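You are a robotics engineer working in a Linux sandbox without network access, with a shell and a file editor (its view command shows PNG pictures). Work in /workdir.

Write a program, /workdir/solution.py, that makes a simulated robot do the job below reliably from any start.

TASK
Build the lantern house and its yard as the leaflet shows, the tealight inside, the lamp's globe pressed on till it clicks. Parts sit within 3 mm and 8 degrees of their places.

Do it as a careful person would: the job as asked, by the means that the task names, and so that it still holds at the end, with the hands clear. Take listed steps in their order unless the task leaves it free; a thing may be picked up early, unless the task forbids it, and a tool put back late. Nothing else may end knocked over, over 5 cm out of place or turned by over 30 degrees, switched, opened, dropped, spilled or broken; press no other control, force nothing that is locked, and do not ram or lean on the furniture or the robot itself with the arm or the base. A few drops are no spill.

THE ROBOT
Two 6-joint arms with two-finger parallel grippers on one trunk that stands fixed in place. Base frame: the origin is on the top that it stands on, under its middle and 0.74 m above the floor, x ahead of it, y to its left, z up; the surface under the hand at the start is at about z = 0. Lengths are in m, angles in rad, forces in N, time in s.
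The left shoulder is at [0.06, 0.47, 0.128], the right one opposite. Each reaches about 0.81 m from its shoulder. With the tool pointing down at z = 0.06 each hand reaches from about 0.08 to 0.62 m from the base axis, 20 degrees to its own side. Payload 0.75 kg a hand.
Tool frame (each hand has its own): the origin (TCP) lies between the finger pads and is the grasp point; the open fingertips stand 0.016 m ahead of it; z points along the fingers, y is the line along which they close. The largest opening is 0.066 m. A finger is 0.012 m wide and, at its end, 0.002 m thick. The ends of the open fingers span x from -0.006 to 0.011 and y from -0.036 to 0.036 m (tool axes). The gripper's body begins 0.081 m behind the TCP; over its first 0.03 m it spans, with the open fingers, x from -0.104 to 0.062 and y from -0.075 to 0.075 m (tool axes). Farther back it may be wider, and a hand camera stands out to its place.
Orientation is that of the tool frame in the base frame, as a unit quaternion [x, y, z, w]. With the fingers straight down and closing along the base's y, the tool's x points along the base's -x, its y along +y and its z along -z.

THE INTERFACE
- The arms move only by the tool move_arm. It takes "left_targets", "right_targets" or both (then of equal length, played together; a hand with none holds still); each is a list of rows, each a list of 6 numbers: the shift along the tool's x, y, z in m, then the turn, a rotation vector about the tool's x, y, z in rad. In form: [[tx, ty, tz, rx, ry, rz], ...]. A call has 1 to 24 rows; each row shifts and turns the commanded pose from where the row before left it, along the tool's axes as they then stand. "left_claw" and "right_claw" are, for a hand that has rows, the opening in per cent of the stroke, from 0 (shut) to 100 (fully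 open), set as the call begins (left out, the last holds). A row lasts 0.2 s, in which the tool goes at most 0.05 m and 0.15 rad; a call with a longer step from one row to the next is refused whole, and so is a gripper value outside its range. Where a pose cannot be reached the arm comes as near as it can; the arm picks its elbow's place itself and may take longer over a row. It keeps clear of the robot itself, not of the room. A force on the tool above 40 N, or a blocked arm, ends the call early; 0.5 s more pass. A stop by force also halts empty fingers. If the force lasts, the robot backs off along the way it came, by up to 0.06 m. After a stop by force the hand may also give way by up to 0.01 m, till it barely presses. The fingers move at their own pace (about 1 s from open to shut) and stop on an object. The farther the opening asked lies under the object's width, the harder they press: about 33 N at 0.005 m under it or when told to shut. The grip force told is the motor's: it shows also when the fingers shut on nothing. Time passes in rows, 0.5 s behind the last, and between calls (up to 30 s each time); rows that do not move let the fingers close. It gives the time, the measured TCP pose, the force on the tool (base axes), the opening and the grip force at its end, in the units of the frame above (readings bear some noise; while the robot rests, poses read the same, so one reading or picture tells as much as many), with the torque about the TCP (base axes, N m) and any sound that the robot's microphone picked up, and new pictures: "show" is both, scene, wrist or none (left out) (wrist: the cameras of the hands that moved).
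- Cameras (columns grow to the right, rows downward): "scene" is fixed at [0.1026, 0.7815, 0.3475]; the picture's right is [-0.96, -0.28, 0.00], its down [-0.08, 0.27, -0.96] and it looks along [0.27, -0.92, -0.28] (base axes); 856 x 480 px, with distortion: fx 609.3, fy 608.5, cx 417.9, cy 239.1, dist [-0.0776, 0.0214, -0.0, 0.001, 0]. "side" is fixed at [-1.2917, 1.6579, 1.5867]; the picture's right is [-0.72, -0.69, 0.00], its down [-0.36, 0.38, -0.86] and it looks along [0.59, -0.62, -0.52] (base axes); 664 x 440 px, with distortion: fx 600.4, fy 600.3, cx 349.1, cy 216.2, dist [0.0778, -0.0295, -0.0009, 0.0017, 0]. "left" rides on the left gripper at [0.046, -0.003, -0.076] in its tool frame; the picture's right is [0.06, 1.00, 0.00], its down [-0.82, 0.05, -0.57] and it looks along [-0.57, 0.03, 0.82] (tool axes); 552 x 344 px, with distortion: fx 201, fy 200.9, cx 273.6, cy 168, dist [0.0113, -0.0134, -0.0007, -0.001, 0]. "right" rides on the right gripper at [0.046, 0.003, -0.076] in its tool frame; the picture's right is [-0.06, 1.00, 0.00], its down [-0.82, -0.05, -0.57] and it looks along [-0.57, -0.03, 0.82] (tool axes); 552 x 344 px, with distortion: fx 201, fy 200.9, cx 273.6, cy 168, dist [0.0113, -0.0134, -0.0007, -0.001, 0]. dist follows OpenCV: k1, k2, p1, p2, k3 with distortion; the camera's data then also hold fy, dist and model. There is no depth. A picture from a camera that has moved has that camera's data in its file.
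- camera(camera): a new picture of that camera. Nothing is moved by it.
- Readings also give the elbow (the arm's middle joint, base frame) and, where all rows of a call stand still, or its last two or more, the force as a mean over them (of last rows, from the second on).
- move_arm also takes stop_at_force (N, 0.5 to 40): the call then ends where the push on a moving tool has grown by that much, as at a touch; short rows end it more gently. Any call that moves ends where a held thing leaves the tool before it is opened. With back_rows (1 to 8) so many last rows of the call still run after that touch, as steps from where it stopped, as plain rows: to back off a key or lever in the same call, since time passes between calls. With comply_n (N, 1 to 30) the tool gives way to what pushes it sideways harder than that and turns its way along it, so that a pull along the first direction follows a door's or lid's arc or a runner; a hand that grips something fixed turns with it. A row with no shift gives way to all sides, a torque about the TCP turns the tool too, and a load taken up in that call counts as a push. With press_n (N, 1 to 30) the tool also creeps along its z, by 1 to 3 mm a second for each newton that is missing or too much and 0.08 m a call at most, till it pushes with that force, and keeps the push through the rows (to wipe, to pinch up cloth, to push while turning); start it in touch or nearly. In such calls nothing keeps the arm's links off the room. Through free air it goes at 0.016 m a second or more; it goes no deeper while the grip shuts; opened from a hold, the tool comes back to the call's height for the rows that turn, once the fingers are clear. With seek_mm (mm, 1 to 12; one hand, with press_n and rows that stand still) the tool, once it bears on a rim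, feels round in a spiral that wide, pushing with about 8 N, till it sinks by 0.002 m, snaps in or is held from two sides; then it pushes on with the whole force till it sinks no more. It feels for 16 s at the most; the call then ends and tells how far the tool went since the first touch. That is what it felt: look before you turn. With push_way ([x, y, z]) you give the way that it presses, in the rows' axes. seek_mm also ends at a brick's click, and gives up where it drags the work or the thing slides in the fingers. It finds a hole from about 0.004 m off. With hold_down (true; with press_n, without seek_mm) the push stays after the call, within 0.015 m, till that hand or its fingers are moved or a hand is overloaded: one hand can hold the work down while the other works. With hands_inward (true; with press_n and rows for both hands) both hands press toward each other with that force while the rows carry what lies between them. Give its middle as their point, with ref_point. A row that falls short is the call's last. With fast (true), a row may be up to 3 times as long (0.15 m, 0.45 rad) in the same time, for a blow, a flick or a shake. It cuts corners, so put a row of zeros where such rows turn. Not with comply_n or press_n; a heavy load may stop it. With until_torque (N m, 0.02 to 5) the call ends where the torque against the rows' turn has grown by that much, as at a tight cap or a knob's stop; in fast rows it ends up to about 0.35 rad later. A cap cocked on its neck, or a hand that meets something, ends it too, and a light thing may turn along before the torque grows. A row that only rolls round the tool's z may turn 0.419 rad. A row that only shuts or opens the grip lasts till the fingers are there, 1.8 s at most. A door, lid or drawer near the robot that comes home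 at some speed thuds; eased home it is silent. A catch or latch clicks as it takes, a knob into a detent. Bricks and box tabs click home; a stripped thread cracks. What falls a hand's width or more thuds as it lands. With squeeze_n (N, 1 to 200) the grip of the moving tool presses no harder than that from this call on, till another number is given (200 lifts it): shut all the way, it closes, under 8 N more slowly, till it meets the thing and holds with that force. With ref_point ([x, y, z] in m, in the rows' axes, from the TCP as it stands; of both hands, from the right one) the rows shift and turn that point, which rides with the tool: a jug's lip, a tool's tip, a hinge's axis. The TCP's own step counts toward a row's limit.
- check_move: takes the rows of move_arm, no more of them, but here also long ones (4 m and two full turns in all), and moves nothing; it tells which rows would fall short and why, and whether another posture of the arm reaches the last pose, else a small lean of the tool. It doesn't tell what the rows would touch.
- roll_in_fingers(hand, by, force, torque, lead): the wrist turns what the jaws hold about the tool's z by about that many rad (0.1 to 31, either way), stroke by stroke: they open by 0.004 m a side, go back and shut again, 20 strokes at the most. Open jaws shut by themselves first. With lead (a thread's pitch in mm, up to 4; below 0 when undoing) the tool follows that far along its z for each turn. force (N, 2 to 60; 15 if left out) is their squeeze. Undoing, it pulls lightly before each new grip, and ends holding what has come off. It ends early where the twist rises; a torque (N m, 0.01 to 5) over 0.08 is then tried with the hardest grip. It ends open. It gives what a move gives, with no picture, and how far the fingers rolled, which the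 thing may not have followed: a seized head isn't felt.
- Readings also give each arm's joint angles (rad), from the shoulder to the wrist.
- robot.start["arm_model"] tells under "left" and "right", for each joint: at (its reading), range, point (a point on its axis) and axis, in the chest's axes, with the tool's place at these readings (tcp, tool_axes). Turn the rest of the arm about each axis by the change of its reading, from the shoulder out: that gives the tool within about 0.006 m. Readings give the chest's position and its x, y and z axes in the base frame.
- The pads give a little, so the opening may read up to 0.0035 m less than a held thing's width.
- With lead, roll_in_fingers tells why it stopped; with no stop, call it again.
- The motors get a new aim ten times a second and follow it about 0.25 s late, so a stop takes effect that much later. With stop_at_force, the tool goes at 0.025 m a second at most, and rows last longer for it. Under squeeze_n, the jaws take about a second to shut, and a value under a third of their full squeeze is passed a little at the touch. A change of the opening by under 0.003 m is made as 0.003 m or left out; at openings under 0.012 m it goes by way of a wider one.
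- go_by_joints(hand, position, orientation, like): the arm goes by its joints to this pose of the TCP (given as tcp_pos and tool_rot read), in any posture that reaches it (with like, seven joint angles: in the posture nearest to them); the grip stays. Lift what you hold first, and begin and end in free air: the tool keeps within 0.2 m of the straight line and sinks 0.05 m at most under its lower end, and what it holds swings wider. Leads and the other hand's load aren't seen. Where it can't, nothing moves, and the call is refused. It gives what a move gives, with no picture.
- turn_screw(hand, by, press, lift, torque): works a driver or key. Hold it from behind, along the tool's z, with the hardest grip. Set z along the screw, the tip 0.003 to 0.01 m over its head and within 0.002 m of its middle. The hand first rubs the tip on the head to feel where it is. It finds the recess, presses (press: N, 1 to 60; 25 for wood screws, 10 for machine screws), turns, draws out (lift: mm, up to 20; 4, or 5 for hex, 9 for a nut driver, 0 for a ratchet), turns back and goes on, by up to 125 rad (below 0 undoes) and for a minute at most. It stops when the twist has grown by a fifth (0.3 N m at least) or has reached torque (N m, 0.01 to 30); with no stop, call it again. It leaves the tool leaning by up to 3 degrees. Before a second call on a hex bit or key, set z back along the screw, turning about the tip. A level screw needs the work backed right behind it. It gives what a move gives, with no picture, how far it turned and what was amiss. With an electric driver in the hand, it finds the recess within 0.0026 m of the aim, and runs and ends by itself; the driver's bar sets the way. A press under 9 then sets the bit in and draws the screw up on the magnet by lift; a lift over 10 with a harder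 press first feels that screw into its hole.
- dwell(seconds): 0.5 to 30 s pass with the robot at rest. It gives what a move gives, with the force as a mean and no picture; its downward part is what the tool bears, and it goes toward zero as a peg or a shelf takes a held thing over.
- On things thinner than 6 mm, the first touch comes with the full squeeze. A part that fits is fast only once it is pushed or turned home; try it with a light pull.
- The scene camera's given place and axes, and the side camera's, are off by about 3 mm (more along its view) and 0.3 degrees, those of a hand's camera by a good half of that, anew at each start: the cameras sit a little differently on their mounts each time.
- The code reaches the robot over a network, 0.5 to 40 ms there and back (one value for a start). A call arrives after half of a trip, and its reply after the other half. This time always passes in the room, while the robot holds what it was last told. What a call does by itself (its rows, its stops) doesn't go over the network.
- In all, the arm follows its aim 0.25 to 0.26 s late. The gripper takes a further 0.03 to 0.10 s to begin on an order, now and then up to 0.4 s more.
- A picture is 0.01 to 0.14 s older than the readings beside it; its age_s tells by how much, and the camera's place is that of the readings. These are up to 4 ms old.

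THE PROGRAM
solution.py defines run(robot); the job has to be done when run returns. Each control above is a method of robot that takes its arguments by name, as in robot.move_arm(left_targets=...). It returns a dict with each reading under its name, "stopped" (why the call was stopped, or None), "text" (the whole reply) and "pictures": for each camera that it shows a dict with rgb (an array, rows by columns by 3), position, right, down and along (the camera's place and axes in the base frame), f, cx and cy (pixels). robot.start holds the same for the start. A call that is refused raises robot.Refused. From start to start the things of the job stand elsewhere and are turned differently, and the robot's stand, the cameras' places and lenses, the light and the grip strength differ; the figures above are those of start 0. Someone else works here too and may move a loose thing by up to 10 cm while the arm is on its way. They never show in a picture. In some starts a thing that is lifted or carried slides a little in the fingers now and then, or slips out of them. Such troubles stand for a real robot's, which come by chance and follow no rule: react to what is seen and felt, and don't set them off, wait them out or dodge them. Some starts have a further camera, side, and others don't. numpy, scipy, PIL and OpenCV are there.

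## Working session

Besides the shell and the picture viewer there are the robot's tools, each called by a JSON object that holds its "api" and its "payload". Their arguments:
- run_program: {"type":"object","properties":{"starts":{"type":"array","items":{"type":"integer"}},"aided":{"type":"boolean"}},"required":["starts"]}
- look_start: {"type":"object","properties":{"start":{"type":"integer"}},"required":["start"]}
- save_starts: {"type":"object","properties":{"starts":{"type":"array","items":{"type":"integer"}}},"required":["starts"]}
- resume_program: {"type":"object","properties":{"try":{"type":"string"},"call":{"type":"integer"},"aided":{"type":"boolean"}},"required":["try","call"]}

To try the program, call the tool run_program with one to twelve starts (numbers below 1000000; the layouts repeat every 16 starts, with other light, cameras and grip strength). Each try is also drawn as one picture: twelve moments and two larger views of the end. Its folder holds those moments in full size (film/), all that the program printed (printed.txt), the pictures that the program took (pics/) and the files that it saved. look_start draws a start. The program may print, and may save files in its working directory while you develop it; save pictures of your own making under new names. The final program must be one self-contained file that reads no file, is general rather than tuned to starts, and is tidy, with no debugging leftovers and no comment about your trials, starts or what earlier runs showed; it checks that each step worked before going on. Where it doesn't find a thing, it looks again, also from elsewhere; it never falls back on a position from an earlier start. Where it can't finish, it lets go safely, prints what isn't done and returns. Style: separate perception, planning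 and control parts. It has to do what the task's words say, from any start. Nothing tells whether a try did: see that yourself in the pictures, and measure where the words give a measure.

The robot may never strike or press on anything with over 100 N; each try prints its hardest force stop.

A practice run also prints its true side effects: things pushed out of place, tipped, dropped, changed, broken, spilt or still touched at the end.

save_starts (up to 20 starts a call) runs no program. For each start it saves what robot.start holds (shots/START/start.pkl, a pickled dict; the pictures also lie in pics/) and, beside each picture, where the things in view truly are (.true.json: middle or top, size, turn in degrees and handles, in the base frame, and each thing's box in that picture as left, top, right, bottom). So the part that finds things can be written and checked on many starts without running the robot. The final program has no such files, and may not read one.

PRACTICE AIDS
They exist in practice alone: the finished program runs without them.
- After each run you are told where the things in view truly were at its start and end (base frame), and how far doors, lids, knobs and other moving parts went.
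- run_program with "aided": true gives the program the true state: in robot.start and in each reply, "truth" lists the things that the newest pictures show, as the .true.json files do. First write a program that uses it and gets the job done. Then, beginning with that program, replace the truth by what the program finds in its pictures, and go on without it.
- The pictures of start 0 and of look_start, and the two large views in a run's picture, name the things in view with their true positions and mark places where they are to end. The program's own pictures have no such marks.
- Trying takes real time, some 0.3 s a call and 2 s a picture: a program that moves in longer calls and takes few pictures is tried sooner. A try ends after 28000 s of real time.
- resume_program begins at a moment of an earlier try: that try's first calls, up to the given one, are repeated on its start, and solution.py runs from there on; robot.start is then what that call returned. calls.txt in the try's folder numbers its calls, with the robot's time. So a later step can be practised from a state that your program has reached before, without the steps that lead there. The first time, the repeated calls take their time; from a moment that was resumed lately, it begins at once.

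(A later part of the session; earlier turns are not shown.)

```bash
cd /workdir; cat dev/p1_geometry.py; cat dev/p3_vision.py
```

```text
import numpy as np
import cv2
from scipy.spatial.transform import Rotation

# =====================================================================================
# Geometry: poses are 4 x 4 matrices, lengths are millimetres
# =====================================================================================

X, Y, Z = np.eye(3)


def unit(v):
    v = np.asarray(v, float)
    return v / np.maximum(np.linalg.norm(v, axis=-1, keepdims=True), 1e-12)


def pose(position=(0, 0, 0), rotation=None):
    out = np.eye(4)
    out[:3, 3] = position
    if rotation is not None:
        out[:3, :3] = rotation
    return out


def shift(x=0.0, y=0.0, z=0.0):
    return pose((x, y, z))


def turn(axis, degrees):
    return pose(rotation=cv2.Rodrigues(unit(axis) * np.radians(degrees))[0])


def inverse(a):
    return pose(-a[:3, :3].T @ a[:3, 3], a[:3, :3].T)


def apply(a, points):
    return np.asarray(points, float) @ a[:3, :3].T + a[:3, 3]


def from_vector(v):
    """Pose from a shift and a rotation vector."""
    return pose(v[:3], cv2.Rodrigues(np.array(v[3:], float))[0])


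def to_vector(a):
    return np.r_[a[:3, 3], Rotation.from_matrix(a[:3, :3]).as_rotvec()]


def angle_between(a, b):
    return float(np.degrees(np.arctan2(np.linalg.norm(np.cross(a, b)), np.dot(a, b))))


def skew(v):
    return np.array([[0, -v[2], v[1]], [v[2], 0, -v[0]], [-v[1], v[0], 0.0]])


def adjoint(a):
    """Carries a small (shift, turn) given in the frame a into the frame that a is given in."""
    r = a[:3, :3]
    return np.block([[r, skew(a[:3, 3]) @ r], [np.zeros((3, 3)), r]])


# =====================================================================================
# Shapes: solids of flat faces, with points along their edges for finding them in pictures
# =====================================================================================

COLOURS = {
    "unknown": (130, 115, 105), "table": (195, 145, 95), "mat": (88, 100, 98), "snow": (235, 218, 210),
    "post": (195, 182, 176), "wood": (185, 145, 105), "rim": (110, 88, 60), "hole": (45, 32, 22),
    "path": (170, 150, 140), "brass": (190, 135, 55), "red": (125, 32, 34), "fir": (30, 58, 36),
    "fence": (125, 98, 70), "burnt": (62, 42, 30), "iron": (36, 34, 36), "globe": (205, 175, 110),
    "brick": (115, 50, 38), "frame": (165, 150, 145), "door": (40, 65, 42), "hand": (34, 31, 30),
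    "edge": (50, 36, 28), "shade": (135, 103, 74), "pane": (160, 118, 55),
}
MATERIAL = {name: i for i, name in enumerate(COLOURS)}
PALETTE = np.array(list(COLOURS.values()), float)


class Solid:
    """Convex four-sided faces, and edges given by their ends and the normals of the faces beside them."""

    def __init__(self, quads, normals, materials, edges):
        self.quads = np.array(quads, float)
        self.normals = np.array(normals, float)
        self.materials = np.array([MATERIAL[m] for m in materials])
        self.edges = np.array(edges, float).reshape(-1, 4, 3)

    def moved(self, by):
        self.quads = apply(by, self.quads)
        self.normals = self.normals @ by[:3, :3].T
        self.edges = np.concatenate([apply(by, self.edges[:, :2]), self.edges[:, 2:] @ by[:3, :3].T], axis=1)
        return self


def trapezoids(loops):
    """Cuts the area inside closed outlines into trapezoids."""
    sides = [(a, b) if a[1] < b[1] else (b, a) for loop in loops for a, b in zip(loop, np.roll(loop, -1, 0))]
    levels = np.unique(np.round(np.concatenate(loops)[:, 1], 6))
    out = []
    for low, high in zip(levels, levels[1:]):
        cuts = sorted((np.interp([low, high], (a[1], b[1]), (a[0], b[0])) for a, b in sides
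                       if a[1] < (low + high) / 2 < b[1]), key=sum)
        out += [[(p[0], low), (q[0], low), (q[1], high), (p[1], high)] for p, q in zip(cuts[::2], cuts[1::2])]
    return np.array(out)


def prism(outline, low, high, face, side=None, holes=()):
    """An outline in the xy plane drawn out along z."""
    loops = [np.array(loop, float) for loop in (outline, *holes)]
    quads, normals, materials, edges = [], [], [], []
    for z, normal in ((low, -Z), (high, Z)):
        for piece in trapezoids(loops):
            quads.append(np.c_[piece, [z] * 4])
            normals.append(normal)
            materials.append(face)
    for k, loop in enumerate(loops):
        following = np.roll(loop, -1, 0)
        way = np.sign(np.sum(loop[:, 0] * following[:, 1] - loop[:, 1] * following[:, 0])) * (-1 if k else 1)
        outward = unit(np.cross(np.c_[following - loop, np.zeros(len(loop))], Z)) * way
        for a, b, n, before in zip(loop, following, outward, np.roll(outward, 1, 0)):
            corners = [(*a, low), (*b, low), (*b, high), (*a, high)]
            quads.append(corners)
            normals.append(n)
            materials.append(side or face)
            edges += [(corners[0], corners[1], n, -Z), (corners[3], corners[2], n, Z),
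                      (corners[0], corners[3], n, before)]
    return Solid(quads, normals, materials, edges)


def patch(outline, z, material):
    """A flat mark that faces up."""
    loop = np.array(outline, float)
    pieces = trapezoids([loop])
    edges = [((*a, z), (*b, z), Z, Z) for a, b in zip(loop, np.roll(loop, -1, 0))]
    quads = [np.c_[piece, [z + 0.02] * 4] for piece in pieces]
    return Solid(quads, [Z] * len(quads), [material] * len(quads), edges)


def lathe(profile, materials, facets=24):
    """A profile of (radius, z), listed upward along the outside, turned about z."""
    profile = np.array(profile, float)
    materials = [materials] * len(profile) if isinstance(materials, str) else materials
    around = np.arange(facets + 1) * 2 * np.pi / facets
    grow = 2 / (1 + np.cos(np.pi / facets))
    rings = np.array([np.c_[grow * r * np.cos(around), grow * r * np.sin(around), [z] * len(around)]
                      for r, z in profile])
    slope = unit(np.diff(profile, axis=0))
    middle = around[:-1] + np.pi / facets
    outward = np.array([np.c_[dz * np.cos(middle), dz * np.sin(middle), [-dr] * facets] for dr, dz in slope])
    quads, normals, names, edges = [], [], [], []
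    for i in range(len(slope)):
        for j in range(facets):
            quads.append((rings[i, j], rings[i, j + 1], rings[i + 1, j + 1], rings[i + 1, j]))
            normals.append(outward[i, j])
            names.append(materials[i])
            if abs(slope[i, 1]) > 0.05:
                edges.append((rings[i, j], rings[i + 1, j], outward[i, j], outward[i, j - 1]))
            if profile[i, 0] > 0:
                edges.append((rings[i, j], rings[i, j + 1], outward[i, j], outward[max(i - 1, 0), j]))
    return Solid(quads, normals, names, edges)


def rectangle(x, y, length, width):
    return [(x + a * length / 2, y + b * width / 2) for a, b in ((-1, -1), (1, -1), (1, 1), (-1, 1))]


def arc(x, y, radius, start=0.0, end=360.0, steps=16):
    a = np.radians(np.linspace(start, end, steps + 1))[:steps + (abs(end - start) < 360)]
    return list(zip(x + radius * np.cos(a), y + radius * np.sin(a)))


def block(x, y, length, width, low, high, face, side=None):
    return prism(rectangle(x, y, length, width), low, high, face, side)


def mirrored(half):
    return [*half, *[(-x, z) for x, z in reversed(half) if x > 0]]


UPRIGHT = turn(X, 90)


def board(outline, thickness, face, side=None, holes=()):
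    """An upright flat part: its outline lies in the xz plane."""
    return prism(outline, -thickness / 2, thickness / 2, face, side, holes).moved(UPRIGHT)


class Shape:
    """Solids that move as one."""

    def __init__(self, solids, spacing=1.5):
        self.solids = solids
        self.boxes = np.array([(s.quads.min((0, 1)) - 0.1, s.quads.max((0, 1)) + 0.1) for s in solids])
        self.edges = np.concatenate([s.edges for s in solids])
        lengths = np.linalg.norm(self.edges[:, 1] - self.edges[:, 0], axis=1)
        counts = np.where(lengths > 1e-6, np.maximum(1, np.round(lengths / spacing)), 0).astype(int)
        self.edge_of = np.repeat(np.arange(len(counts)), counts)
        self.share = np.concatenate([(np.arange(n) + 0.5) / n for n in counts if n])
        start, end, self.normal_a, self.normal_b = self.edges[self.edge_of].transpose(1, 0, 2)
        self.points = start + self.share[:, None] * (end - start)
        self.tangents = unit(end - start)
        self.steps = (lengths / np.maximum(counts, 1))[self.edge_of]
        self.rank = np.arange(len(self.points)) * 0.618034 % 1

    def cast(self, origin, rays):
        """How far each ray runs till it meets the shape, and the material and normal there."""
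        depth = np.full(len(rays), np.inf)
        material = np.zeros(len(rays), int)
        normal = np.zeros((len(rays), 3))
        with np.errstate(divide="ignore", invalid="ignore"):
            slowness = 1 / rays
            whole = np.array([self.boxes[:, 0].min(0), self.boxes[:, 1].max(0)])
            near = np.flatnonzero(self._crosses(whole - origin, slowness))
            for solid, box in zip(self.solids, self.boxes) if len(near) else ():
                chosen = near[self._crosses(box - origin, slowness[near])]
                if not len(chosen):
                    continue
                corners = solid.quads - origin
                height = np.einsum("ij,ij->i", corners[:, 0], solid.normals)
                facing = np.flatnonzero(height < 0)
                if not len(facing):
                    continue
                walls = np.cross(corners[facing], corners[facing][:, (1, 2, 3, 0)]).transpose(1, 2, 0)
                sides = rays[chosen] @ walls
                inside = (sides.min(0) >= -1e-7) | (sides.max(0) <= 1e-7)
                reach = height[facing] / (rays[chosen] @ solid.normals[facing].T)
                reach = np.where(inside & (reach > 0), reach, np.inf)
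                first = reach.argmin(1)
                reach = reach[np.arange(len(chosen)), first]
                nearer = reach < depth[chosen]
                hit, face = chosen[nearer], facing[first[nearer]]
                depth[hit], material[hit], normal[hit] = reach[nearer], solid.materials[face], solid.normals[face]
        return depth, material, normal

    @staticmethod
    def _crosses(box, slowness):
        a, b = box[0] * slowness, box[1] * slowness
        return np.maximum(a, b).min(1) > np.maximum(np.minimum(a, b).max(1), 0)
from p1_geometry import *
#--
# =====================================================================================
# Perception: matching the shapes' edges to a picture
# =====================================================================================


class Picture:
    """A camera's picture and lens. The camera's frame is x right, y down, z along its view."""

    def __init__(self, data):
        self.rgb = np.asarray(data["rgb"], np.float32)
        self.height, self.width = self.rgb.shape[:2]
        self.f = float(data["f"])
        self.lens = np.array([[self.f, 0, data["cx"]], [0, data.get("fy", self.f), data["cy"]], [0, 0, 1]])
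        self.distortion = np.array(data.get("dist", np.zeros(5)), float)
        axes = np.array([data["right"], data["down"], data["along"]], float).T
        self.told = pose(np.array(data["position"]) * 1000, Rotation.from_matrix(axes).as_matrix())
        corners = self.flat([(0, 0), (self.width, 0), (0, self.height), (self.width, self.height)])
        self.extent = np.abs(corners).max(0) * 1.05

    def pixels(self, flat):
        """Pixel places of points given on the plane z = 1."""
        k1, k2, p1, p2, k3 = self.distortion
        x, y = flat[..., 0], flat[..., 1]
        r = x * x + y * y
        scale = 1 + r * (k1 + r * (k2 + r * k3))
        u = x * scale + 2 * p1 * x * y + p2 * (r + 2 * x * x)
        v = y * scale + p1 * (r + 2 * y * y) + 2 * p2 * x * y
        return np.stack([u * self.lens[0, 0] + self.lens[0, 2], v * self.lens[1, 1] + self.lens[1, 2]], -1)

    def flat(self, pixels):
        points = np.array(pixels, float).reshape(-1, 1, 2)
        stop = (cv2.TERM_CRITERIA_COUNT, 15, 0)
        return cv2.undistortPointsIter(points, self.lens, self.distortion, None, None, stop).reshape(-1, 2)

    def holds(self, points, margin=4):
        """Which points, given in the camera's frame, lie within the picture."""
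        flat = points[:, :2] / np.maximum(points[:, 2:], 1e-6)
        ahead = (points[:, 2] > 20) & (np.abs(flat) < self.extent).all(1)
        u, v = self.pixels(np.where(ahead[:, None], flat, 0)).T
        return ahead & (u > margin) & (u < self.width - 1 - margin) & (v > margin) & (v < self.height - 1 - margin)

    def sample(self, flat):
        at = self.pixels(flat).astype(np.float32)
        at = at.reshape(len(at), -1, 2)
        colours = cv2.remap(self.rgb, at, None, cv2.INTER_LINEAR, borderMode=cv2.BORDER_REPLICATE)
        return colours.reshape(*flat.shape[:-1], 3)


def cast(scene, flat):
    """What the rays through these points meet. A scene maps names to a shape and its pose in the camera's frame."""
    rays = np.c_[flat, np.ones(len(flat))]
    depth = np.full(len(rays), np.inf)
    material = np.zeros(len(rays), int)
    owner = np.full(len(rays), -1)
    normal = np.zeros((len(rays), 3))
    for i, (shape, place) in enumerate(scene.values()):
        d, m, n = shape.cast(inverse(place)[:3, 3], rays @ place[:3, :3])
        nearer = d < depth
        depth[nearer], material[nearer], owner[nearer] = d[nearer], m[nearer], i
        normal[nearer] = n[nearer] @ place[:3, :3].T
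    return depth, material, owner, normal


def edge_points(picture, scene, names, gap=3.5, blind=()):
    """Points on the named shapes' visible edges, about `gap` pixels apart, where the material changes."""
    order = list(scene)
    parts = []
    for name in names:
        shape, place = scene[name]
        sight = inverse(place)[:3, 3] - shape.points
        a = np.einsum("ij,ij->i", sight, shape.normal_a) > 0
        b = np.einsum("ij,ij->i", sight, shape.normal_b) > 0
        bend = np.einsum("ij,ij->i", shape.normal_a, shape.normal_b)
        index = np.flatnonzero((a != b) | (a & b & ((bend < 0.85) | (bend > 0.9999))))
        points = apply(place, shape.points[index])
        inside = picture.holds(points)
        index, points = index[inside], points[inside]
        flat = points[:, :2] / points[:, 2:]
        tangent = shape.tangents[index] @ place[:3, :3].T
        run = (tangent[:, :2] - flat * tangent[:, 2:]) / points[:, 2:]
        length = np.linalg.norm(run, axis=1) * shape.steps[index] * picture.f
        keep = shape.rank[index] < length / gap
        across = unit(run[keep])[:, ::-1] * (1, -1)
        parts.append((np.full(keep.sum(), order.index(name)), index[keep], shape.points[index[keep]],
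                      points[keep, 2], flat[keep], across))
    owner, index, local, depth, flat, across = (np.concatenate(column) for column in zip(*parts))
    seen = cast(scene, flat)[0] > depth - 1.0
    owner, index, local, flat, across = (a[seen] for a in (owner, index, local, flat, across))
    offsets = np.array([-3.0, -0.8, 0.8, 3.0])[:, None, None] / picture.f
    _, material, beside, _ = cast(scene, (flat + offsets * across).reshape(-1, 2))
    material, beside = material.reshape(4, -1), beside.reshape(4, -1)
    contrast = PALETTE[material[2]] - PALETTE[material[1]]
    keep = np.linalg.norm(contrast, axis=1) > 45
    keep &= ~np.isin(beside, [order.index(name) for name in blind if name in order]).any(0)
    keep &= (beside[1] == owner) | (beside[2] == owner)
    lone = (material[0] == material[1]) & (material[2] == material[3])
    vague = (material[1:3] == MATERIAL["unknown"]).any(0)
    found = dict(owner=owner, index=index, local=local, contrast=contrast, lone=lone, vague=vague,
                 across=across, sides=material[1:3].T)
    return {key: value[keep] for key, value in found.items()}


def edge_strength(picture, flat, edges, reach, step=0.5):
    """How much the colour changes in the expected way, along a line across each edge point."""
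    offsets = np.arange(-reach - 1.5, reach + 1.5 + step / 2, step)
    across = edges["across"][:, None] / picture.f
    line = flat[:, None] + offsets[None, :, None] * across
    along = across[..., ::-1] * (1, -1)
    colours = sum(picture.sample(line + k * along) for k in (-1, 0, 1)) / 3
    span = int(round(1 / step))
    change = colours[:, 2 * span:] - colours[:, :-2 * span]
    size = np.linalg.norm(edges["contrast"], axis=1)[:, None]
    strength = np.einsum("ijk,ik->ij", change, edges["contrast"]) / size
    whole = np.linalg.norm(change, axis=2)
    strength = np.where(edges["vague"][:, None], whole, np.where(strength > 0.6 * whole, strength, 0.3 * strength))
    return offsets[span:-span], strength / size


def find_edges(picture, flat, edges, reach):
    """For each edge point, how many pixels off the nearest fitting edge lies, and how clear it is."""
    offsets, strength = edge_strength(picture, flat, edges, reach)
    before, middle, after = strength[:, :-2], strength[:, 1:-1], strength[:, 2:]
    peaks = (middle >= before) & (middle > after) & (middle > 0.12)
    merit = np.where(peaks, np.minimum(middle, 0.6) * np.exp(-0.7 * (offsets[1:-1] / reach) ** 2), 0)
    rows, best = np.arange(len(flat)), merit.argmax(1)
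    a, b, c = before[rows, best], middle[rows, best], after[rows, best]
    off = offsets[1:-1][best] + 0.5 * np.clip(0.5 * (a - c) / np.minimum(a - 2 * b + c, -1e-6), -0.5, 0.5)
    return off, np.where(merit[rows, best] > 0, np.clip(b / 0.35, 0, 1), 0)


class Fit:
    """Moves the named shapes as one till their edges lie on those of one or more pictures.

    A view is a picture, a scene and the pose, in that camera's frame, of the frame in which
    the motion is reckoned. `spread` is the covariance of that motion before looking.
    """

    def __init__(self, views, names, spread, blind=("hand",), gap=3.5):
        self.views, self.names, self.blind, self.gap = views, names, blind, gap
        self.prior = np.linalg.inv(spread)
        self.spread = spread
        self.motion = np.eye(4)
        self.match, self.count = 0.0, 0

    def scene(self, view, motion=None):
        _, scene, frame = view
        change = frame @ (self.motion if motion is None else motion) @ inverse(frame)
        return {name: (shape, change @ place if name in self.names else place)
                for name, (shape, place) in scene.items()}

    def _edges(self, gap):
        """Per view: the picture, the frame, the edge points and where they lie in that frame, unmoved."""
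        out = []
        for view in self.views:
            picture, scene, frame = view
            edges = edge_points(picture, self.scene(view), [n for n in self.names if n in scene], gap, self.blind)
            places = np.array([inverse(frame) @ place for _, place in scene.values()])[edges["owner"]]
            if len(places):
                points = np.einsum("nij,nj->ni", places[:, :3, :3], edges["local"]) + places[:, :3, 3]
                out.append((picture, frame, edges, points))
        return out

    def _scores(self, seen, motions, blur):
        """How well each of many motions fits, at a given sharpness."""
        turns = Rotation.from_rotvec(motions[:, 3:]).as_matrix()
        total, count = np.zeros(len(motions)), 1e-6
        for picture, frame, edges, points in seen:
            rotations = (frame[:3, :3] @ turns).astype(np.float32)
            moved = points.astype(np.float32) @ rotations.transpose(0, 2, 1)
            moved += apply(frame, motions[:, :3])[:, None].astype(np.float32)
            flat = np.clip(moved[..., :2] / np.maximum(moved[..., 2:], 1), -picture.extent, picture.extent)
            at = picture.pixels(flat).astype(np.float32)
            soft = cv2.GaussianBlur(picture.rgb, (0, 0), blur)
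            across = (edges["across"] * (1 + blur)).astype(np.float32)
            ahead, behind = (cv2.remap(soft, at + k * across, None, cv2.INTER_NEAREST,
                                       borderMode=cv2.BORDER_REPLICATE) for k in (1, -1))
            change = ahead - behind
            size = np.linalg.norm(edges["contrast"], axis=1)
            strength = np.einsum("hnk,nk->hn", change, (edges["contrast"] / size[:, None]).astype(np.float32))
            whole = np.sqrt(np.einsum("hnk,hnk->hn", change, change))
            strength = np.where(edges["vague"], 0.5 * whole, 2 * strength - whole)
            total += np.clip(strength / size, -0.1, 0.5).sum(1)
            count += len(points)
        return total / count

    def search(self, tries=1200, blurs=(4.0, 2.5, 1.5, 1.0)):
        """Coarse to fine, tries many motions out of the prior and keeps the best."""
        seen = self._edges(2 * self.gap)
        if not seen:
            return self
        rng = np.random.default_rng(0)
        root = np.linalg.cholesky(self.spread)
        sway = sum(self._slopes(p, f, e, x)[1].T @ self._slopes(p, f, e, x)[1] for p, f, e, x in seen)
        sway /= sum(len(x) for *_, x in seen)
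        motions = np.r_[[to_vector(self.motion)], rng.normal(size=(tries, 6)) @ root.T]
        for blur in blurs:
            jitter = np.linalg.cholesky(np.linalg.inv(2 * self.prior + 4 * sway / blur ** 2))
            for _ in range(2):
                cost = 0.002 * np.einsum("hi,ij,hj->h", motions, self.prior, motions)
                best = motions[np.argsort(cost - self._scores(seen, motions, blur))[:12]]
                motions = np.r_[best, np.repeat(best, 25, 0) + rng.normal(size=(300, 6)) @ jitter.T]
        self.motion = from_vector(motions[0])
        return self

    def _slopes(self, picture, frame, edges, points):
        """Where the points show, and how many pixels they go across their edges for a small motion."""
        place = frame @ self.motion
        seen = apply(place, points)
        flat = seen[:, :2] / seen[:, 2:]
        across = edges["across"]
        pull = np.c_[across, -np.einsum("ij,ij->i", across, flat)] * picture.f / seen[:, 2:] @ place[:3, :3]
        return flat, np.c_[pull, np.cross(points, pull)]

    def refine(self, reaches=(5.0, 3.0, 2.0)):
        """Robust least squares on the nearest edges."""
        for reach in reaches:
            slopes, offs, weights = [np.zeros((0, 6))], [[]], [[]]
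            for picture, frame, edges, points in self._edges(self.gap):
                flat, slope = self._slopes(picture, frame, edges, points)
                off, clear = find_edges(picture, flat, edges, reach)
                slopes.append(slope)
                offs.append(off)
                weights.append(clear * np.where(edges["lone"], 1, 0.5) * np.where(edges["vague"], 0.4, 1))
            slope, off, weight = map(np.concatenate, (slopes, offs, weights))
            so_far, step = to_vector(self.motion), np.zeros(6)
            for width in np.geomspace(reach, 0.25 * reach, 6):
                trust = weight / (1 + ((off - slope @ step) / width) ** 2) ** 2
                information = slope.T @ (slope * trust[:, None]) / EDGE_NOISE ** 2
                pull = slope.T @ (trust * off) / EDGE_NOISE ** 2
                step = np.linalg.solve(information + self.prior, pull - self.prior @ so_far)
            self.motion = self.motion @ from_vector(step)
        self.spread = np.linalg.inv(information + self.prior)
        self.count = int(np.sum((weight > 0) & (np.abs(off - slope @ step) < 0.9)))
        self.match = self.count / max(len(off), 1)
        return self


EDGE_NOISE = 0.7
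```

```bash
cd /workdir; cat dev/gmodel.py; cat dev/P.json; cat dev/chain.py; cat dev/kin.py; cat dev/viz.py; cat dev/sheet.py
```

```text
from p1_geometry import *
import json,os
P=dict(mz=9,mx0=200,mx1=520,my0=-414,my1=356,
 px=420,py=-33.5,pl=170,pw=260,pz=25,pr=10.5,
 f1x=-70,f1y=92,f2x=-70,f2y=34,f3x=-24,f3y=116,fl=30,fw=4,
 t1x=45,t1y=95,t2x=45,t2y=-95,t3x=-40,t3y=-95,tl=16,tw=4,
 lx=-58,ly=-32,lr=2.9,ax0=-82,ax1=-8,ay=0,aw=24,
 hx=32,hy=0,hl=62,hw=78,ps=14,ph=60,rx=32,ry=0,ro=22,ri=19.3,rh=4.3,
 wz=9.3,wh=64,ww=73,sw=57,wt=5,wx=264,wy=286,gx=68,
 fx=264,fy=176,tx=334.4,ty=-249,qx=334,qy=-354,lpx=254,lpy=-294,
 hz=19,hwid=16,hl_w=92,hl_s=76,hl_f=48,hl_t=40,hl_q=64,hl_l=22,hwl=22,
 cl=50,cw=8,cz=17,cg=1,
 # firs
 a0=26,a1=14.5,b1=24,a2=20.5,a3=9.5,b3=46,a4=15,b5=80,a5=0.6,sl=2.2,sq=32,st=32,tt=70,tm=4,tc=4,tz=23.5,qz=9.3,ft=3.6,tabw=7.8,
 # fence
 fz=20,fh=32,fs=28,fg=10.4,fp=3.2,fr0=8,fr1=17,fr2=23,fet=3.6,
 # decals
 dw=13,dh=33,di=10,wiw=22,wi0=25,wi1=51,wio=14,
 # lamp
 l0=19,lr0=6.5,l1=30,l2=36,lr1=3.5,l3=80,lr2=7.5,l4=83,lr3=2.5,l5=93)
if os.path.exists('/workdir/dev/P.json'): P.update(json.load(open('/workdir/dev/P.json')))
class O:
    def __init__(s,d): s.__dict__.update(d)
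def fir(p,tabbed):
    tiers=[(p.a0,0),(p.a1,p.b1),(p.a2,p.b1),(p.a3,p.b3),(p.a4,p.b3)]
    if tabbed: half=[(p.tabw,-14),(p.tabw,0),*tiers,(p.a4+(p.a5-p.a4)*(p.tt-p.b3)/(p.b5-p.b3),p.tt),(p.tm,p.tt),(p.sl,p.tt-p.tc),(p.sl,p.st)]
    else: half=[(p.sl,p.sq),(p.sl,0),*tiers,(p.a5,p.b5)]
    return [board(mirrored(half),p.ft,'fir')]
def fence(p):
    top=[]
    for k in (2,1,0,-1,-2):
        c=k*p.fg
        top+=[(c+p.fp,p.fr2),(c+p.fp,p.fs),(c,p.fh),(c-p.fp,p.fs),(c-p.fp,p.fr2)]
    e=2*p.fg+p.fp
    holes=[rectangle(k*p.fg,(p.fr0+p.fr1)/2,p.fg-2*p.fp,p.fr1-p.fr0) for k in (-1.5,-.5,.5,1.5)]
    return [board([(-e,0),(-14.8,0),(-14.8,-10),(14.8,-10),(14.8,0),(e,0),*top[1:-1]],p.fet,'fence','burnt',holes)]
def wall(p,kind):
    w=p.sw if kind==2 else p.ww
    so=[board(rectangle(0,p.wh/2,w,p.wh),p.wt,'red')]
    for side in (0,180):
        mv=turn(Z,side)@UPRIGHT
        if kind==0:
            so+=[patch([(-p.dw,1),(p.dw,1),*arc(0,p.dh,p.dw,0,180,8)],p.wt/2,'frame').moved(mv),patch([(-p.di,1),(p.di,1),*arc(0,p.dh,p.di,0,180,8)],p.wt/2+.03,'door').moved(mv)]
        else:
            for c in ((-p.wio,p.wio) if kind==1 else (0,)): so.append(patch(rectangle(c,(p.wi0+p.wi1)/2,p.wiw,p.wi1-p.wi0),p.wt/2,'frame').moved(mv))
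    return so
def lamp(p): return [lathe([(0,10),(2.8,10),(2.8,p.l0),(p.lr0,p.l0),(p.lr0,p.l1),(p.lr1,p.l2),(p.lr1,p.l3),(p.lr2,p.l3),(p.lr2,p.l4),(p.lr3,p.l4),(p.lr3,p.l5),(0,p.l5)],'iron')]
def at(so,x,y,z): return [s.moved(shift(x,y,z)@turn(Z,-90)) for s in so]
def build(P,skip=()):
    p=O(P); S={}
    S['table']=Shape([patch(rectangle(250,0,700,1300),0,'table')],1e3)
    S['mat']=Shape([prism([(p.mx0,p.my0),(p.mx1,p.my0),(p.mx1,p.my1),(p.mx0,p.my1)],0,p.mz,'mat','edge')],3)
    a,b=p.pl/2-p.pr,p.pw/2-p.pr
    out=arc(a,b,p.pr,0,90,4)+arc(-a,b,p.pr,90,180,4)+arc(-a,-b,p.pr,180,270,4)+arc(a,-b,p.pr,270,360,4)
    so=[prism(out,p.mz-p.pz,0,'snow','rim')]
    for x,y,l,w in ((p.f1x,p.f1y,p.fw,p.fl),(p.f2x,p.f2y,p.fw,p.fl),(p.f3x,p.f3y,p.fl,p.fw),(p.t1x,p.t1y,p.tw,p.tl),(p.t2x,p.t2y,p.tw,p.tl),(p.t3x,p.t3y,p.tw,p.tl)):
        so.append(patch(rectangle(x,y,l,w),0,'hole'))
    so.append(patch(arc(p.lx,p.ly,p.lr),0,'hole'))
    so.append(patch(rectangle((p.ax0+p.ax1)/2,p.ay,p.ax1-p.ax0,p.aw),0,'path'))
    so.append(lathe([(p.ro,0),(p.ro,p.rh),(p.ri,p.rh),(p.ri,0)],'brass').moved(shift(p.rx,p.ry)))
    C=shift(p.px,p.py,p.pz)
    S['plate']=Shape([s.moved(C) for s in so])
    S['posts']=Shape([block(p.hx+a*p.hl/2,p.hy+b*p.hw/2,p.ps,p.ps,0,p.ph,'snow','post').moved(C) for a in (-1,1) for b in (-1,1)])
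    S['cleats']=Shape([block(p.px+a*(p.pl/2+p.cg+p.cw/2),p.py,p.cw,p.cl,p.mz,p.cz,'wood','shade') for a in (-1,1)]+[block(p.px,p.py+a*(p.pw/2+p.cg+p.cw/2),p.cl,p.cw,p.mz,p.cz,'wood','shade') for a in (-1,1)])
    S['walls']=Shape(sum([at(wall(p,min(i,2)),p.wx+i*p.gx,p.wy,p.wz) for i in range(4)],[]))
    S['fences']=Shape(sum([at(fence(p),p.fx+i*p.gx,p.fy,p.fz) for i in range(3)],[]))
    S['firs']=Shape(sum([at(fir(p,1),p.tx+i*p.gx,p.ty,p.tz)+at(fir(p,0),p.qx+i*p.gx,p.qy,p.qz) for i in range(3)],[]))
    S['lamp']=Shape(at(lamp(p),p.lpx,p.lpy,0))
    B=lambda x,y,w,l: block(x,y,w,l,p.mz,p.hz,'wood','shade')
    h=[B(p.wx+i*p.gx,p.wy,p.hwid,p.hl_w if i<2 else p.hl_s) for i in range(4)]
    for i in range(3): h+=[B(p.fx+i*p.gx,p.fy,p.hwid,p.hl_f),B(p.qx+i*p.gx,p.ty,p.hwid,p.hl_t),B(p.qx+i*p.gx,p.qy,p.hwid,p.hl_q)]
    h.append(B(p.lpx,p.lpy,p.hwl,p.hl_l))
    S['holders']=Shape(h)
    return S
{"mz": 8.752049572628112, "mx0": 199.36583787697163, "mx1": 528.0668298313382, "my0": -430.8343913488656, "my1": 365.4920152965156, "px": 421.8802528499177, "py": -34.032454432312775, "pl": 170.45650635718295, "pw": 260.58020366832193, "pz": 24.536217341661516, "pr": 10.86367995823493, "f1x": -69.96354920548048, "f1y": 91.94013366423836, "f2x": -69.98135561645147, "f2y": 33.88124615411831, "f3x": -23.995530559596457, "f3y": 115.98896583390199, "fl": 29.977926351571295, "fw": 4.001407244858442, "t1x": 45.02770528513325, "t1y": 95.17490753180442, "t2x": 45.01879011511168, "t2y": -95.17051435609618, "t3x": -40.05295144021823, "t3y": -95.11721438726666, "tl": 16.11035448778418, "tw": 3.9749954054095653, "lx": -58.01204905602989, "ly": -32.120558831887635, "lr": 2.8896129259192938, "ax0": -82.00566882339294, "ax1": -7.9240204197097635, "ay": -0.11380850732278164, "aw": 24.035940274958012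, "hx": 32, "hy": 0, "hl": 62, "hw": 78, "ps": 14, "ph": 60, "rx": 31.966395842231957, "ry": -0.19667918428605868, "ro": 21.856056218071945, "ri": 19.329086358232345, "rh": 4.773920308960202, "wz": 9.160646556460852, "wh": 63.75408227152563, "ww": 72.51092687019575, "sw": 56.3532325858543, "wt": 5.063626922887673, "wx": 263.95258415695406, "wy": 286.0076042186283, "gx": 67.91607412165656, "fx": 264.0504379326883, "fy": 176.07814560784314, "tx": 334.23258558491136, "ty": -249.11246364496643, "qx": 334.11235726829335, "qy": -354.0201401216714, "lpx": 254.05395226894936, "lpy": -293.9311498802312, "hz": 19.67757186168118, "hwid": 17.93921892039394, "hl_w": 92.96372844939675, "hl_s": 76.94849336988732, "hl_f": 49.86875964794015, "hl_t": 40.113660053076835, "hl_q": 66.27079706627583, "hl_l": 24.45846055465499, "hwl": 24.179325972757614, "cl": 49.66294799554746, "cw": 9.44270538200933, "cz": 15.150899351581606, "cg": 0.673114211935178, "a0": 26.583181612091522, "a1": 14.329736523980756, "b1": 26.219050277909858, "a2": 20.783708187056213, "a3": 9.102306631398394, "b3": 48.522043198727104, "a4": 14.969480116323108, "b5": 77.40483213285025, "a5": 1.453402171874041, "sl": 2.3232867627700284, "sq": 33.443590490970074, "st": 32.34087033674072, "tt": 69.56672228041981, "tm": 4.075062532328702, "tc": 2.015990633086546, "tz": 23.219142805015192, "qz": 10.083003413798522, "ft": 3.3883568880673476, "tabw": 8.379349514130007, "fz": 20.943355276623407, "fh": 30.785614775075306, "fs": 25.65136340050895, "fg": 10.482110237245399, "fp": 3.1098817673284582, "fr0": 6.912314085470521, "fr1": 16.481629479184495, "fr2": 21.90270672168321, "fet": 3.831665164903408, "dw": 13.371335933338662, "dh": 32.80248056124077, "di": 10.323759456884375, "wiw": 20.94112924144311, "wi0": 25.23155862413563, "wi1":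 50.588282588273124, "wio": 13.989110815092323, "l0": 19.938239567641386, "lr0": 7.263518338172852, "l1": 28.799445606055595, "l2": 37.423642376125834, "lr1": 3.9796609001296224, "l3": 81.64452217827184, "lr2": 7.35714185447465, "l4": 83.84052332820808, "lr3": 2.292528591421993, "l5": 91.14519601378444}from p1_geometry import *
JOINTS=[0,1,3,4,5,6]
class Chain:
    def __init__(self, start, side):
        model = start["arm_model"][side]
        chest = pose(np.array(start["chest position"]) * 1000, np.array(start["chest axes"]).T)
        self.chest=chest
        self.at = np.array(model["at"])[JOINTS]
        self.range = np.array(model["range"])[JOINTS]
        self.points = apply(chest, np.array(model["point"])[JOINTS] * 1000)
        self.axes = unit(np.array(model["axis"])[JOINTS] @ chest[:3, :3].T)
        self.tool = chest @ pose(np.array(model["tcp"]) * 1000, Rotation.from_matrix(np.array(model["tool_axes"]).T).as_matrix())
    def forward(self, q):
        carry, points, axes = np.eye(4), [], []
        for point, axis, angle in zip(self.points, self.axes, q - self.at):
            points.append(apply(carry, point)); axes.append(carry[:3, :3] @ axis)
            r = cv2.Rodrigues(axis * angle)[0]
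            carry = carry @ pose(point - r @ point, r)
        return carry @ self.tool, np.array(points), np.array(axes)
    def jac(self,q):
        T,p,a=self.forward(q)
        return T, np.r_[np.cross(a,T[:3,3]-p).T,a.T]
    def ik(self,goal,q):
        q=np.array(q,float)
        for _ in range(40):
            T,J=self.jac(q); e=np.r_[goal[:3,3]-T[:3,3],Rotation.from_matrix(goal[:3,:3]@T[:3,:3].T).as_rotvec()]
            w=np.array([1,1,1,200,200,200.]); A=J*w[:,None]
            d=np.linalg.solve(A.T@A+1*np.eye(6),A.T@(e*w)); d/=max(1,np.abs(d).max()/0.3); q+=d
            if np.abs(e*w).max()<1e-3: return q
        return None
    def gravity(self,q):
        T,p,a=self.forward(q)
        masses=[(1,0.8,p[1]*0.3+p[2]*0.7),(2,0.7,p[2]*0.45+p[4]*0.55),(4,0.35,p[4]*0.4+p[5]*0.6),(5,0.7,apply(T,(-10,0,-100)))]
        return np.array([sum(np.cross(c-p[j],[0,0,-9.81*m])@a[j] for k,m,c in masses if k>=j)/1000 for j in range(6)])
def read_pose(d,s): return pose(np.array(d[s+'_tcp_pos'])*1000,Rotation.from_quat(d[s+'_tool_rot']).as_matrix())
def read_q(d,s): return np.array(d[s+'_joint angles'])[JOINTS]
import numpy as np
from scipy.spatial.transform import Rotation as Rot
DOWN = np.diag([-1., 1., -1.])
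def Rz(a): return Rot.from_euler('z', a, degrees=True).as_matrix()
def Ry(a): return Rot.from_euler('y', a, degrees=True).as_matrix()
def Rx(a): return Rot.from_euler('x', a, degrees=True).as_matrix()
def tool(yaw=0., pitch=0., roll=0.):
    return Rz(yaw) @ Ry(-pitch) @ DOWN @ Rz(roll)
SH={'left':np.array([0.06,0.47,0.128]),'right':np.array([0.06,-0.47,0.128])}
def reach(side,p,R): return np.linalg.norm(np.array(p)-0.1997*R[:,2]-SH[side])
class Arm:
    def __init__(s, robot, side):
        s.robot, s.side = robot, side
        s.r = robot.start
        s.p = np.array(s.r[side+'_tcp_pos']); s.R = Rot.from_quat(s.r[side+'_tool_rot']).as_matrix()
    def go(s, p, R, show=None, still=0, step=0.04, claw=None, quiet=False, **kw):
        p = np.array(p, float)
        if reach(s.side,p,R)>0.598: print('OUT OF REACH',p,reach(s.side,p,R)); return s.r
        rv = Rot.from_matrix(s.R.T @ R).as_rotvec()
        n = max(1, int(np.ceil(max(np.linalg.norm(p - s.p)/step, np.linalg.norm(rv)/0.13))))
        rows = []; Rc = s.R
        for i in range(n):
            rows.append(list(Rc.T @ (p - s.p)/n) + list(rv/n))
            Rc = Rc @ Rot.from_rotvec(rv/n).as_matrix()
        rows += [[0]*6]*still
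        while rows:
            a = {s.side+'_targets': [[float(x) for x in r] for r in rows[:24]]}
            rows=rows[24:]
            if show and not rows: a['show'] = show
            if claw is not None: a[s.side+'_claw']=claw
            s.r = s.robot.move_arm(**a, **kw)
        s.p, s.R = p, R
        m = np.array(s.r[s.side+'_tcp_pos']); Rm = Rot.from_quat(s.r[s.side+'_tool_rot']).as_matrix()
        if not quiet: print(s.side, p.round(4), 'err', np.round((m-p)*1000,1), np.round(np.degrees(Rot.from_matrix(Rm @ R.T).as_rotvec()),2), s.r['stopped'], s.r[s.side+'_wrist_force'], s.r['t'])
        extra=[l for l in s.r['text'].split('\n') if not l.startswith(('t:','left_','right_','chest','left joints','right joints'))]
        if extra: print('   ',extra)
        return s.r

def save(name, r, side):
    import pickle
    d={k:v for k,v in r.items() if k!='text'}
    d['side']=side
    pickle.dump(d,open(name+'.pkl','wb'))
def view(target, R, dist, up=22.):
    """TCP so that target shows `up` degrees above the picture's middle"""
    a=np.radians(35-up)
    d=R@np.array([-np.sin(a),0,np.cos(a)])
    return np.array(target)-dist*d-R@np.array([0.046,0,-0.076])
from p3_vision import *
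from sheet import load, sheet
def overlay(pic,scene,names=None,s=2,crop=None,allv=True,col=(0,255,255),gain=1.0):
    im=np.clip(255*(pic.rgb[...,::-1]/255)**(1/gain),0,255).astype(np.uint8)
    if crop is None: crop=(0,0,pic.width,pic.height)
    x0,y0,x1,y1=crop
    M=np.array([[s,0,-x0*s],[0,s,-y0*s]],float)
    im=cv2.warpAffine(im,M,(int((x1-x0)*s),int((y1-y0)*s)),flags=cv2.INTER_CUBIC)
    for n in (names if names is not None else scene):
        sh,pl=scene[n]
        sight=inverse(pl)[:3,3]-sh.points
        a=np.einsum("ij,ij->i",sight,sh.normal_a)>0; b=np.einsum("ij,ij->i",sight,sh.normal_b)>0
        bend=np.einsum("ij,ij->i",sh.normal_a,sh.normal_b)
        pts=apply(pl,sh.points[(a!=b)|(a&b&((bend<0.85)|(bend>0.9999)))]); pts=pts[pic.holds(pts,0)]
        if not len(pts): continue
        fl=pts[:,:2]/pts[:,2:]
        fl=fl[cast(scene,fl)[0]>pts[:,2]-1]
        for u in (pic.pixels(fl)-(x0,y0))*s:
            cv2.circle(im,(int(round(u[0])),int(round(u[1]))),1 if s>=5 else 0,col,-1)
    return im
def label(im,t):
    cv2.putText(im,str(t),(3,15),0,0.55,(0,255,255),2); return im
def rectify(pic,W,frame,ur,vr,s=8,gain=1.0,grid=10):
    """frame: pose whose x is u (right), z is v (up)"""
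    us=np.arange(ur[0],ur[1],1/s); vs=np.arange(vr[1],vr[0],-1/s)
    U,V=np.meshgrid(us,vs); pts=apply(W@frame,np.stack([U,0*U,V],-1))
    at=pic.pixels(pts[...,:2]/pts[...,2:]).astype(np.float32)
    im=cv2.remap(pic.rgb,at,None,cv2.INTER_CUBIC); im=np.clip(255*(np.clip(im,0,255)/255)**(1/gain),0,255).astype(np.uint8)[...,::-1].copy()
    if grid:
        for u in np.arange(np.ceil(ur[0]/grid)*grid,ur[1],grid):
            c=int((u-ur[0])*s); im[::6,c]=(255,255,0); cv2.putText(im,'%d'%u,(c+2,im.shape[0]-4),0,0.4,(0,255,255))
        for v in np.arange(np.floor(vr[1]/grid)*grid,vr[0],-grid):
            r=int((vr[1]-v)*s); im[r,::6]=(255,255,0); cv2.putText(im,'%d'%v,(0,r-2),0,0.4,(0,255,255))
    return im
import sys,pickle,cv2,numpy as np
def load(run,i):
    d=pickle.load(open(f'/workdir/runs/{run}/v{i:03d}.pkl','rb')); return d,d['pictures'][d['side']]
def sheet(ims,cols,out,s=1):
    ims=[cv2.resize(i,None,fx=s,fy=s,interpolation=cv2.INTER_CUBIC) if s!=1 else i for i in ims]
    while len(ims)%cols: ims.append(np.zeros_like(ims[0]))
    cv2.imwrite(out,np.vstack([np.hstack(ims[i:i+cols]) for i in range(0,len(ims),cols)]))
if __name__=='__main__':
    run=sys.argv[1]; ids=eval(sys.argv[2]); cols=int(sys.argv[3]); s=float(sys.argv[4]); crop=eval(sys.argv[5]) if len(sys.argv)>5 else (0,0,552,344)
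    ims=[]
    for i in ids:
        d,p=load(run,i); im=p['rgb'][crop[1]:crop[3],crop[0]:crop[2],::-1].copy()
        im=cv2.resize(im,None,fx=s,fy=s,interpolation=cv2.INTER_CUBIC)
        cv2.putText(im,str(i),(3,15),0,0.6,(0,255,255),2); ims.append(im)
    sheet(ims,cols,'/workdir/v/a.png')
```

```bash
cd /workdir; cat dev/ba.py dev/t2.py dev/t4.py; cat solution.py; python3 dev/sheet.py 005_start8 "range(12,28)" 4 0.9
```

```text
from viz import *
import gmodel, pickle, os, time, json, sys
def crude_hand(pic):
    polys=[[(-20,178),(205,119),(211,138),(135,350),(-20,350)],[(338,124),(570,180),(570,350),(410,350),(333,146)]]
    return Shape([prism(pic.flat(p)*40,40,40.1,'hand') for p in polys],1e3)
def sp(mm,deg): return np.diag([mm**2]*3+[np.radians(deg)**2]*3)
class View:
    def __init__(s,key,data,W=None,extra=None):
        s.key=key; s.pic=Picture(data); s.W=inverse(s.pic.told) if W is None else W; s.extra=extra or {}; s.match=0
    def scene(s,S):
        sc={n:(sh,s.W) for n,sh in S.items()}; sc.update(s.extra); return sc
    def locate(s,S,names,spread,search=True):
        fr=shift(0,0,100) if s.pic.width<600 else np.eye(4)
        f=Fit([(s.pic,s.scene(S),fr)],names,spread)
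        if search: f.search()
        f.refine(); s.W=fr@f.motion@inverse(fr)@s.W; s.match=f.match; s.count=f.count
def bundle(views,P,build,names,free,priors={},reach=3,its=3,sig0=3.0,movecam=True,verbose=True):
    for it in range(its):
        S=build(P); D=[]
        for k in free:
            Q=dict(P); Q[k]+=0.01; S2=build(Q)
            D.append({n:(S2[n].edges[:,:2]-S[n].edges[:,:2])/0.01 for n in names})
        H=np.zeros((len(free),)*2); g=np.zeros(len(free)); keep=[]; res=[]
        for v in views:
            sc=v.scene(S); order=list(sc); e=edge_points(v.pic,sc,names,3.0,('hand',))
            pts=apply(v.W,e['local']); flat=pts[:,:2]/pts[:,2:]
            off,cl=find_edges(v.pic,flat,e,reach)
            w=cl*np.where(e['lone'],1,0.5)*np.where(e['vague'],0.4,1)/(1+(off/(0.4*reach))**2)**2/0.5**2
            pull=np.c_[e['across'],-(e['across']*flat).sum(1)]*v.pic.f/pts[:,2:]
            Jc=np.c_[pull,np.cross(pts,pull)]; pw=pull@v.W[:3,:3]; Jp=np.zeros((len(pts),len(free)))
            for n in names:
                m=e['owner']==order.index(n); ei=S[n].edge_of[e['index'][m]]; t=S[n].share[e['index'][m]][:,None]
                for j in range(len(free)):
                    d=D[j][n][ei]; Jp[m,j]=((d[:,0]*(1-t)+d[:,1]*t)*pw[m]).sum(1)
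            A=Jc.T@(Jc*w[:,None])+np.linalg.inv(sp(10,3) if movecam else sp(1e-3,1e-4)); B=Jc.T@(Jp*w[:,None]); a=Jc.T@(w*off); Ai=np.linalg.inv(A)
            H+=Jp.T@(Jp*w[:,None])-B.T@Ai@B; g+=Jp.T@(w*off)-B.T@Ai@a; keep.append((Ai,B,a)); res.append(off[cl>0.5])
            v.match=np.mean((cl>0)&(np.abs(off)<0.9)) if len(off) else 0; v.last=(e,off,cl,flat)
        for j,k in enumerate(free):
            if k in priors: H[j,j]+=1/priors[k][1]**2; g[j]+=(priors[k][0]-P[k])/priors[k][1]**2
            else: H[j,j]+=1/sig0**2
        d=np.linalg.solve(H,g); sd=np.sqrt(np.diag(np.linalg.inv(H)))
        for k,x in zip(free,d): P[k]=float(P[k]+x)
        for v,(Ai,B,a) in zip(views,keep): v.W=from_vector(Ai@(a-B@d))@v.W
        r=np.concatenate(res)
        if verbose: print('it',it,'n',len(r),'mad',np.median(np.abs(r)).round(3),'maxstep',np.abs(d).max().round(2))
    if verbose: print(' '.join(f'{k}={P[k]:.2f}'+(f'(~{s:.1f})' if s>0.15 else '') for k,s in zip(free,sd)))
    return P
from ba import *
from gmodel import P,build
S=build(P); names=['plate','holders','walls','cleats','mat','fences','firs','lamp']
views=[]; W=pickle.load(open('W.pkl','rb'))
for i in list(range(0,22))+list(range(26,53)):
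    d,p=load('004_start0',i); v=View(('004_start0',i),p,W['004_start0',i]@shift(0,0,-3)); v.extra={'hand':(crude_hand(v.pic),np.eye(4))}
    v.locate(S,names,sp(3,1)); views.append(v)
for i in range(16):
    s=pickle.load(open(f'../shots/{i}/start.pkl','rb')); t=[x for x in json.load(open(f'../shots/{i}/pics/000_side.true.json'))['things']+json.load(open(f'../shots/{i}/pics/000_scene.true.json'))['things'] if x['name']=='lamp post'][0]['centre']
    v=View(('shot',i),s['pictures']['scene']); v.W=v.W@shift(t[0]*1000-254,t[1]*1000+294,0); W0=v.W.copy()
    v.locate(S,names,sp(8,0.5)); views.append(v); e=to_vector(W0@inverse(v.W)); print(i,e[:3].round(1),np.degrees(e[3:]).round(2),round(v.match,2))
pri=dict(wx=(264,.02),wy=(286,.02),gx=(68,.02),qy=(-354,.03),qx=(334,.03),ty=(-249,.1),tx=(334.4,.1),fx=(264,.1),fy=(176,.1),mz=(9,.02),wz=(9.2,.02),wh=(64,.05),lpx=(254,.1),lpy=(-294,.1),qz=(9.2,.05))
free=[k for k in P if k not in('hx','hy','hl','hw','ps','ph')]
for reach in (5,3):
    good=[v for v in views if v.match>0.25]
    bundle(good,P,build,names,free,pri,reach=reach,its=3)
    S=build(P)
    for v in views: v.locate(S,names,sp(2,.5))
    print([(v.key[1],round(v.match,2)) for v in views])
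json.dump(P,open('P.json','w')); pickle.dump({v.key:v.W for v in views},open('W.pkl','wb'))
sheet([label(overlay(v.pic,v.scene(S),list(S),s=1.5,crop=(0,0,552,220),gain=1.4),v.key[1]) for v in views[:49] if v.key[1] in (17,45,48,52)],2,'/workdir/v/a.png')
from ba import *; from chain import *
from scipy.optimize import least_squares
W=pickle.load(open('W.pkl','rb')); st=pickle.load(open('../shots/0/start.pkl','rb'))
np.set_printoptions(precision=2,suppress=True,linewidth=200)
for side in ('left','right'):
    C=Chain(st,side); D=[]; prev=None
    for (run,i),w in W.items():
        d,p=load(run,i)
        if d['side']!=side: continue
        q=read_q(d,side); pic=Picture(p); T=read_pose(d,side)
        sg=np.zeros(6) if prev is None else np.sign(q-prev); prev=q
        if i<47: D.append((q,T,inverse(T)@pic.told,inverse(w),C.gravity(q),sg))
    print(side,'fk err',np.std([C.forward(q)[0][:3,3]-T[:3,3] for q,T,*_ in D],0),np.mean([C.forward(q)[0][:3,3]-T[:3,3] for q,T,*_ in D],0))
    def res(x,use):
        out=[]
        for q,T,M,cam,g,sg in D:
            dq=np.radians(x[:6]+use[0]*x[6:12]*g+use[1]*x[12:18]*sg)
            Tt=from_vector(np.r_[x[24:27],np.radians(x[27:30])]*use[2])@C.forward(q+dq)[0]@inverse(C.forward(q)[0])@T@M@from_vector(np.r_[x[18:21],np.radians(x[21:24])])
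            e=to_vector(inverse(Tt)@cam); out+=[e[:3],np.degrees(e[3:])*3]
        return np.concatenate(out+[x*0.1,x[21:24]*3])
    for use in ((0,0,0),(1,0,0),(1,1,0),(1,1,1)):
        r=least_squares(res,np.zeros(30),args=(use,)); e=r.fun[:6*len(D)].reshape(-1,6)
        print(use,'rms',e.std(0)/[1,1,1,3,3,3],'off',r.x[:6],'grav',r.x[6:12],'\n    lash',r.x[12:18],'mount',r.x[18:24],'base',r.x[24:])
print(D[0][4])
import sys; sys.path.insert(0,'/workdir/dev')
import kin, pickle
from chain import *
def run(robot):
    L, R = kin.Arm(robot,'left'), kin.Arm(robot,'right')
    tool=kin.tool
    R.go([0.3,-0.3,0.25], tool(),quiet=True)
    T=pose((420,20,190),tool(-60,20)); log=[]
    def cmd(T,tag,still=0,**kw):
        r=L.go(T[:3,3]/1000,T[:3,:3],still=still,quiet=True,**kw)
        log.append((tag,T.copy(),{k:v for k,v in r.items() if k not in('pictures','text')}))
    cmd(T,'init',2)
    T=shift(0,0,-25)@T; cmd(T,'init',2)
    for i in range(30): T=shift(0,0,-0.5)@T; cmd(T,'z')
    for i in range(30): T=shift(0,0.4,0)@T; cmd(T,'y')
    for i in range(30): T=shift(0,-0.4,0)@T; cmd(T,'y')
    for i in range(30): T=shift(0.4,0,0)@T; cmd(T,'x')
    for i in range(30): T=T@turn(Z,0.1); cmd(T,'rz')
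    for i in range(30): T=T@turn(Y,0.1); cmd(T,'ry')
    for i in range(12): cmd(T,'still')
    pickle.dump(log,open('fric.pkl','wb'))
    print(robot.check_move(left_targets=[[0,0,0,0,0,0],[-0.5,0,0,0,0,0]])['text'])
```

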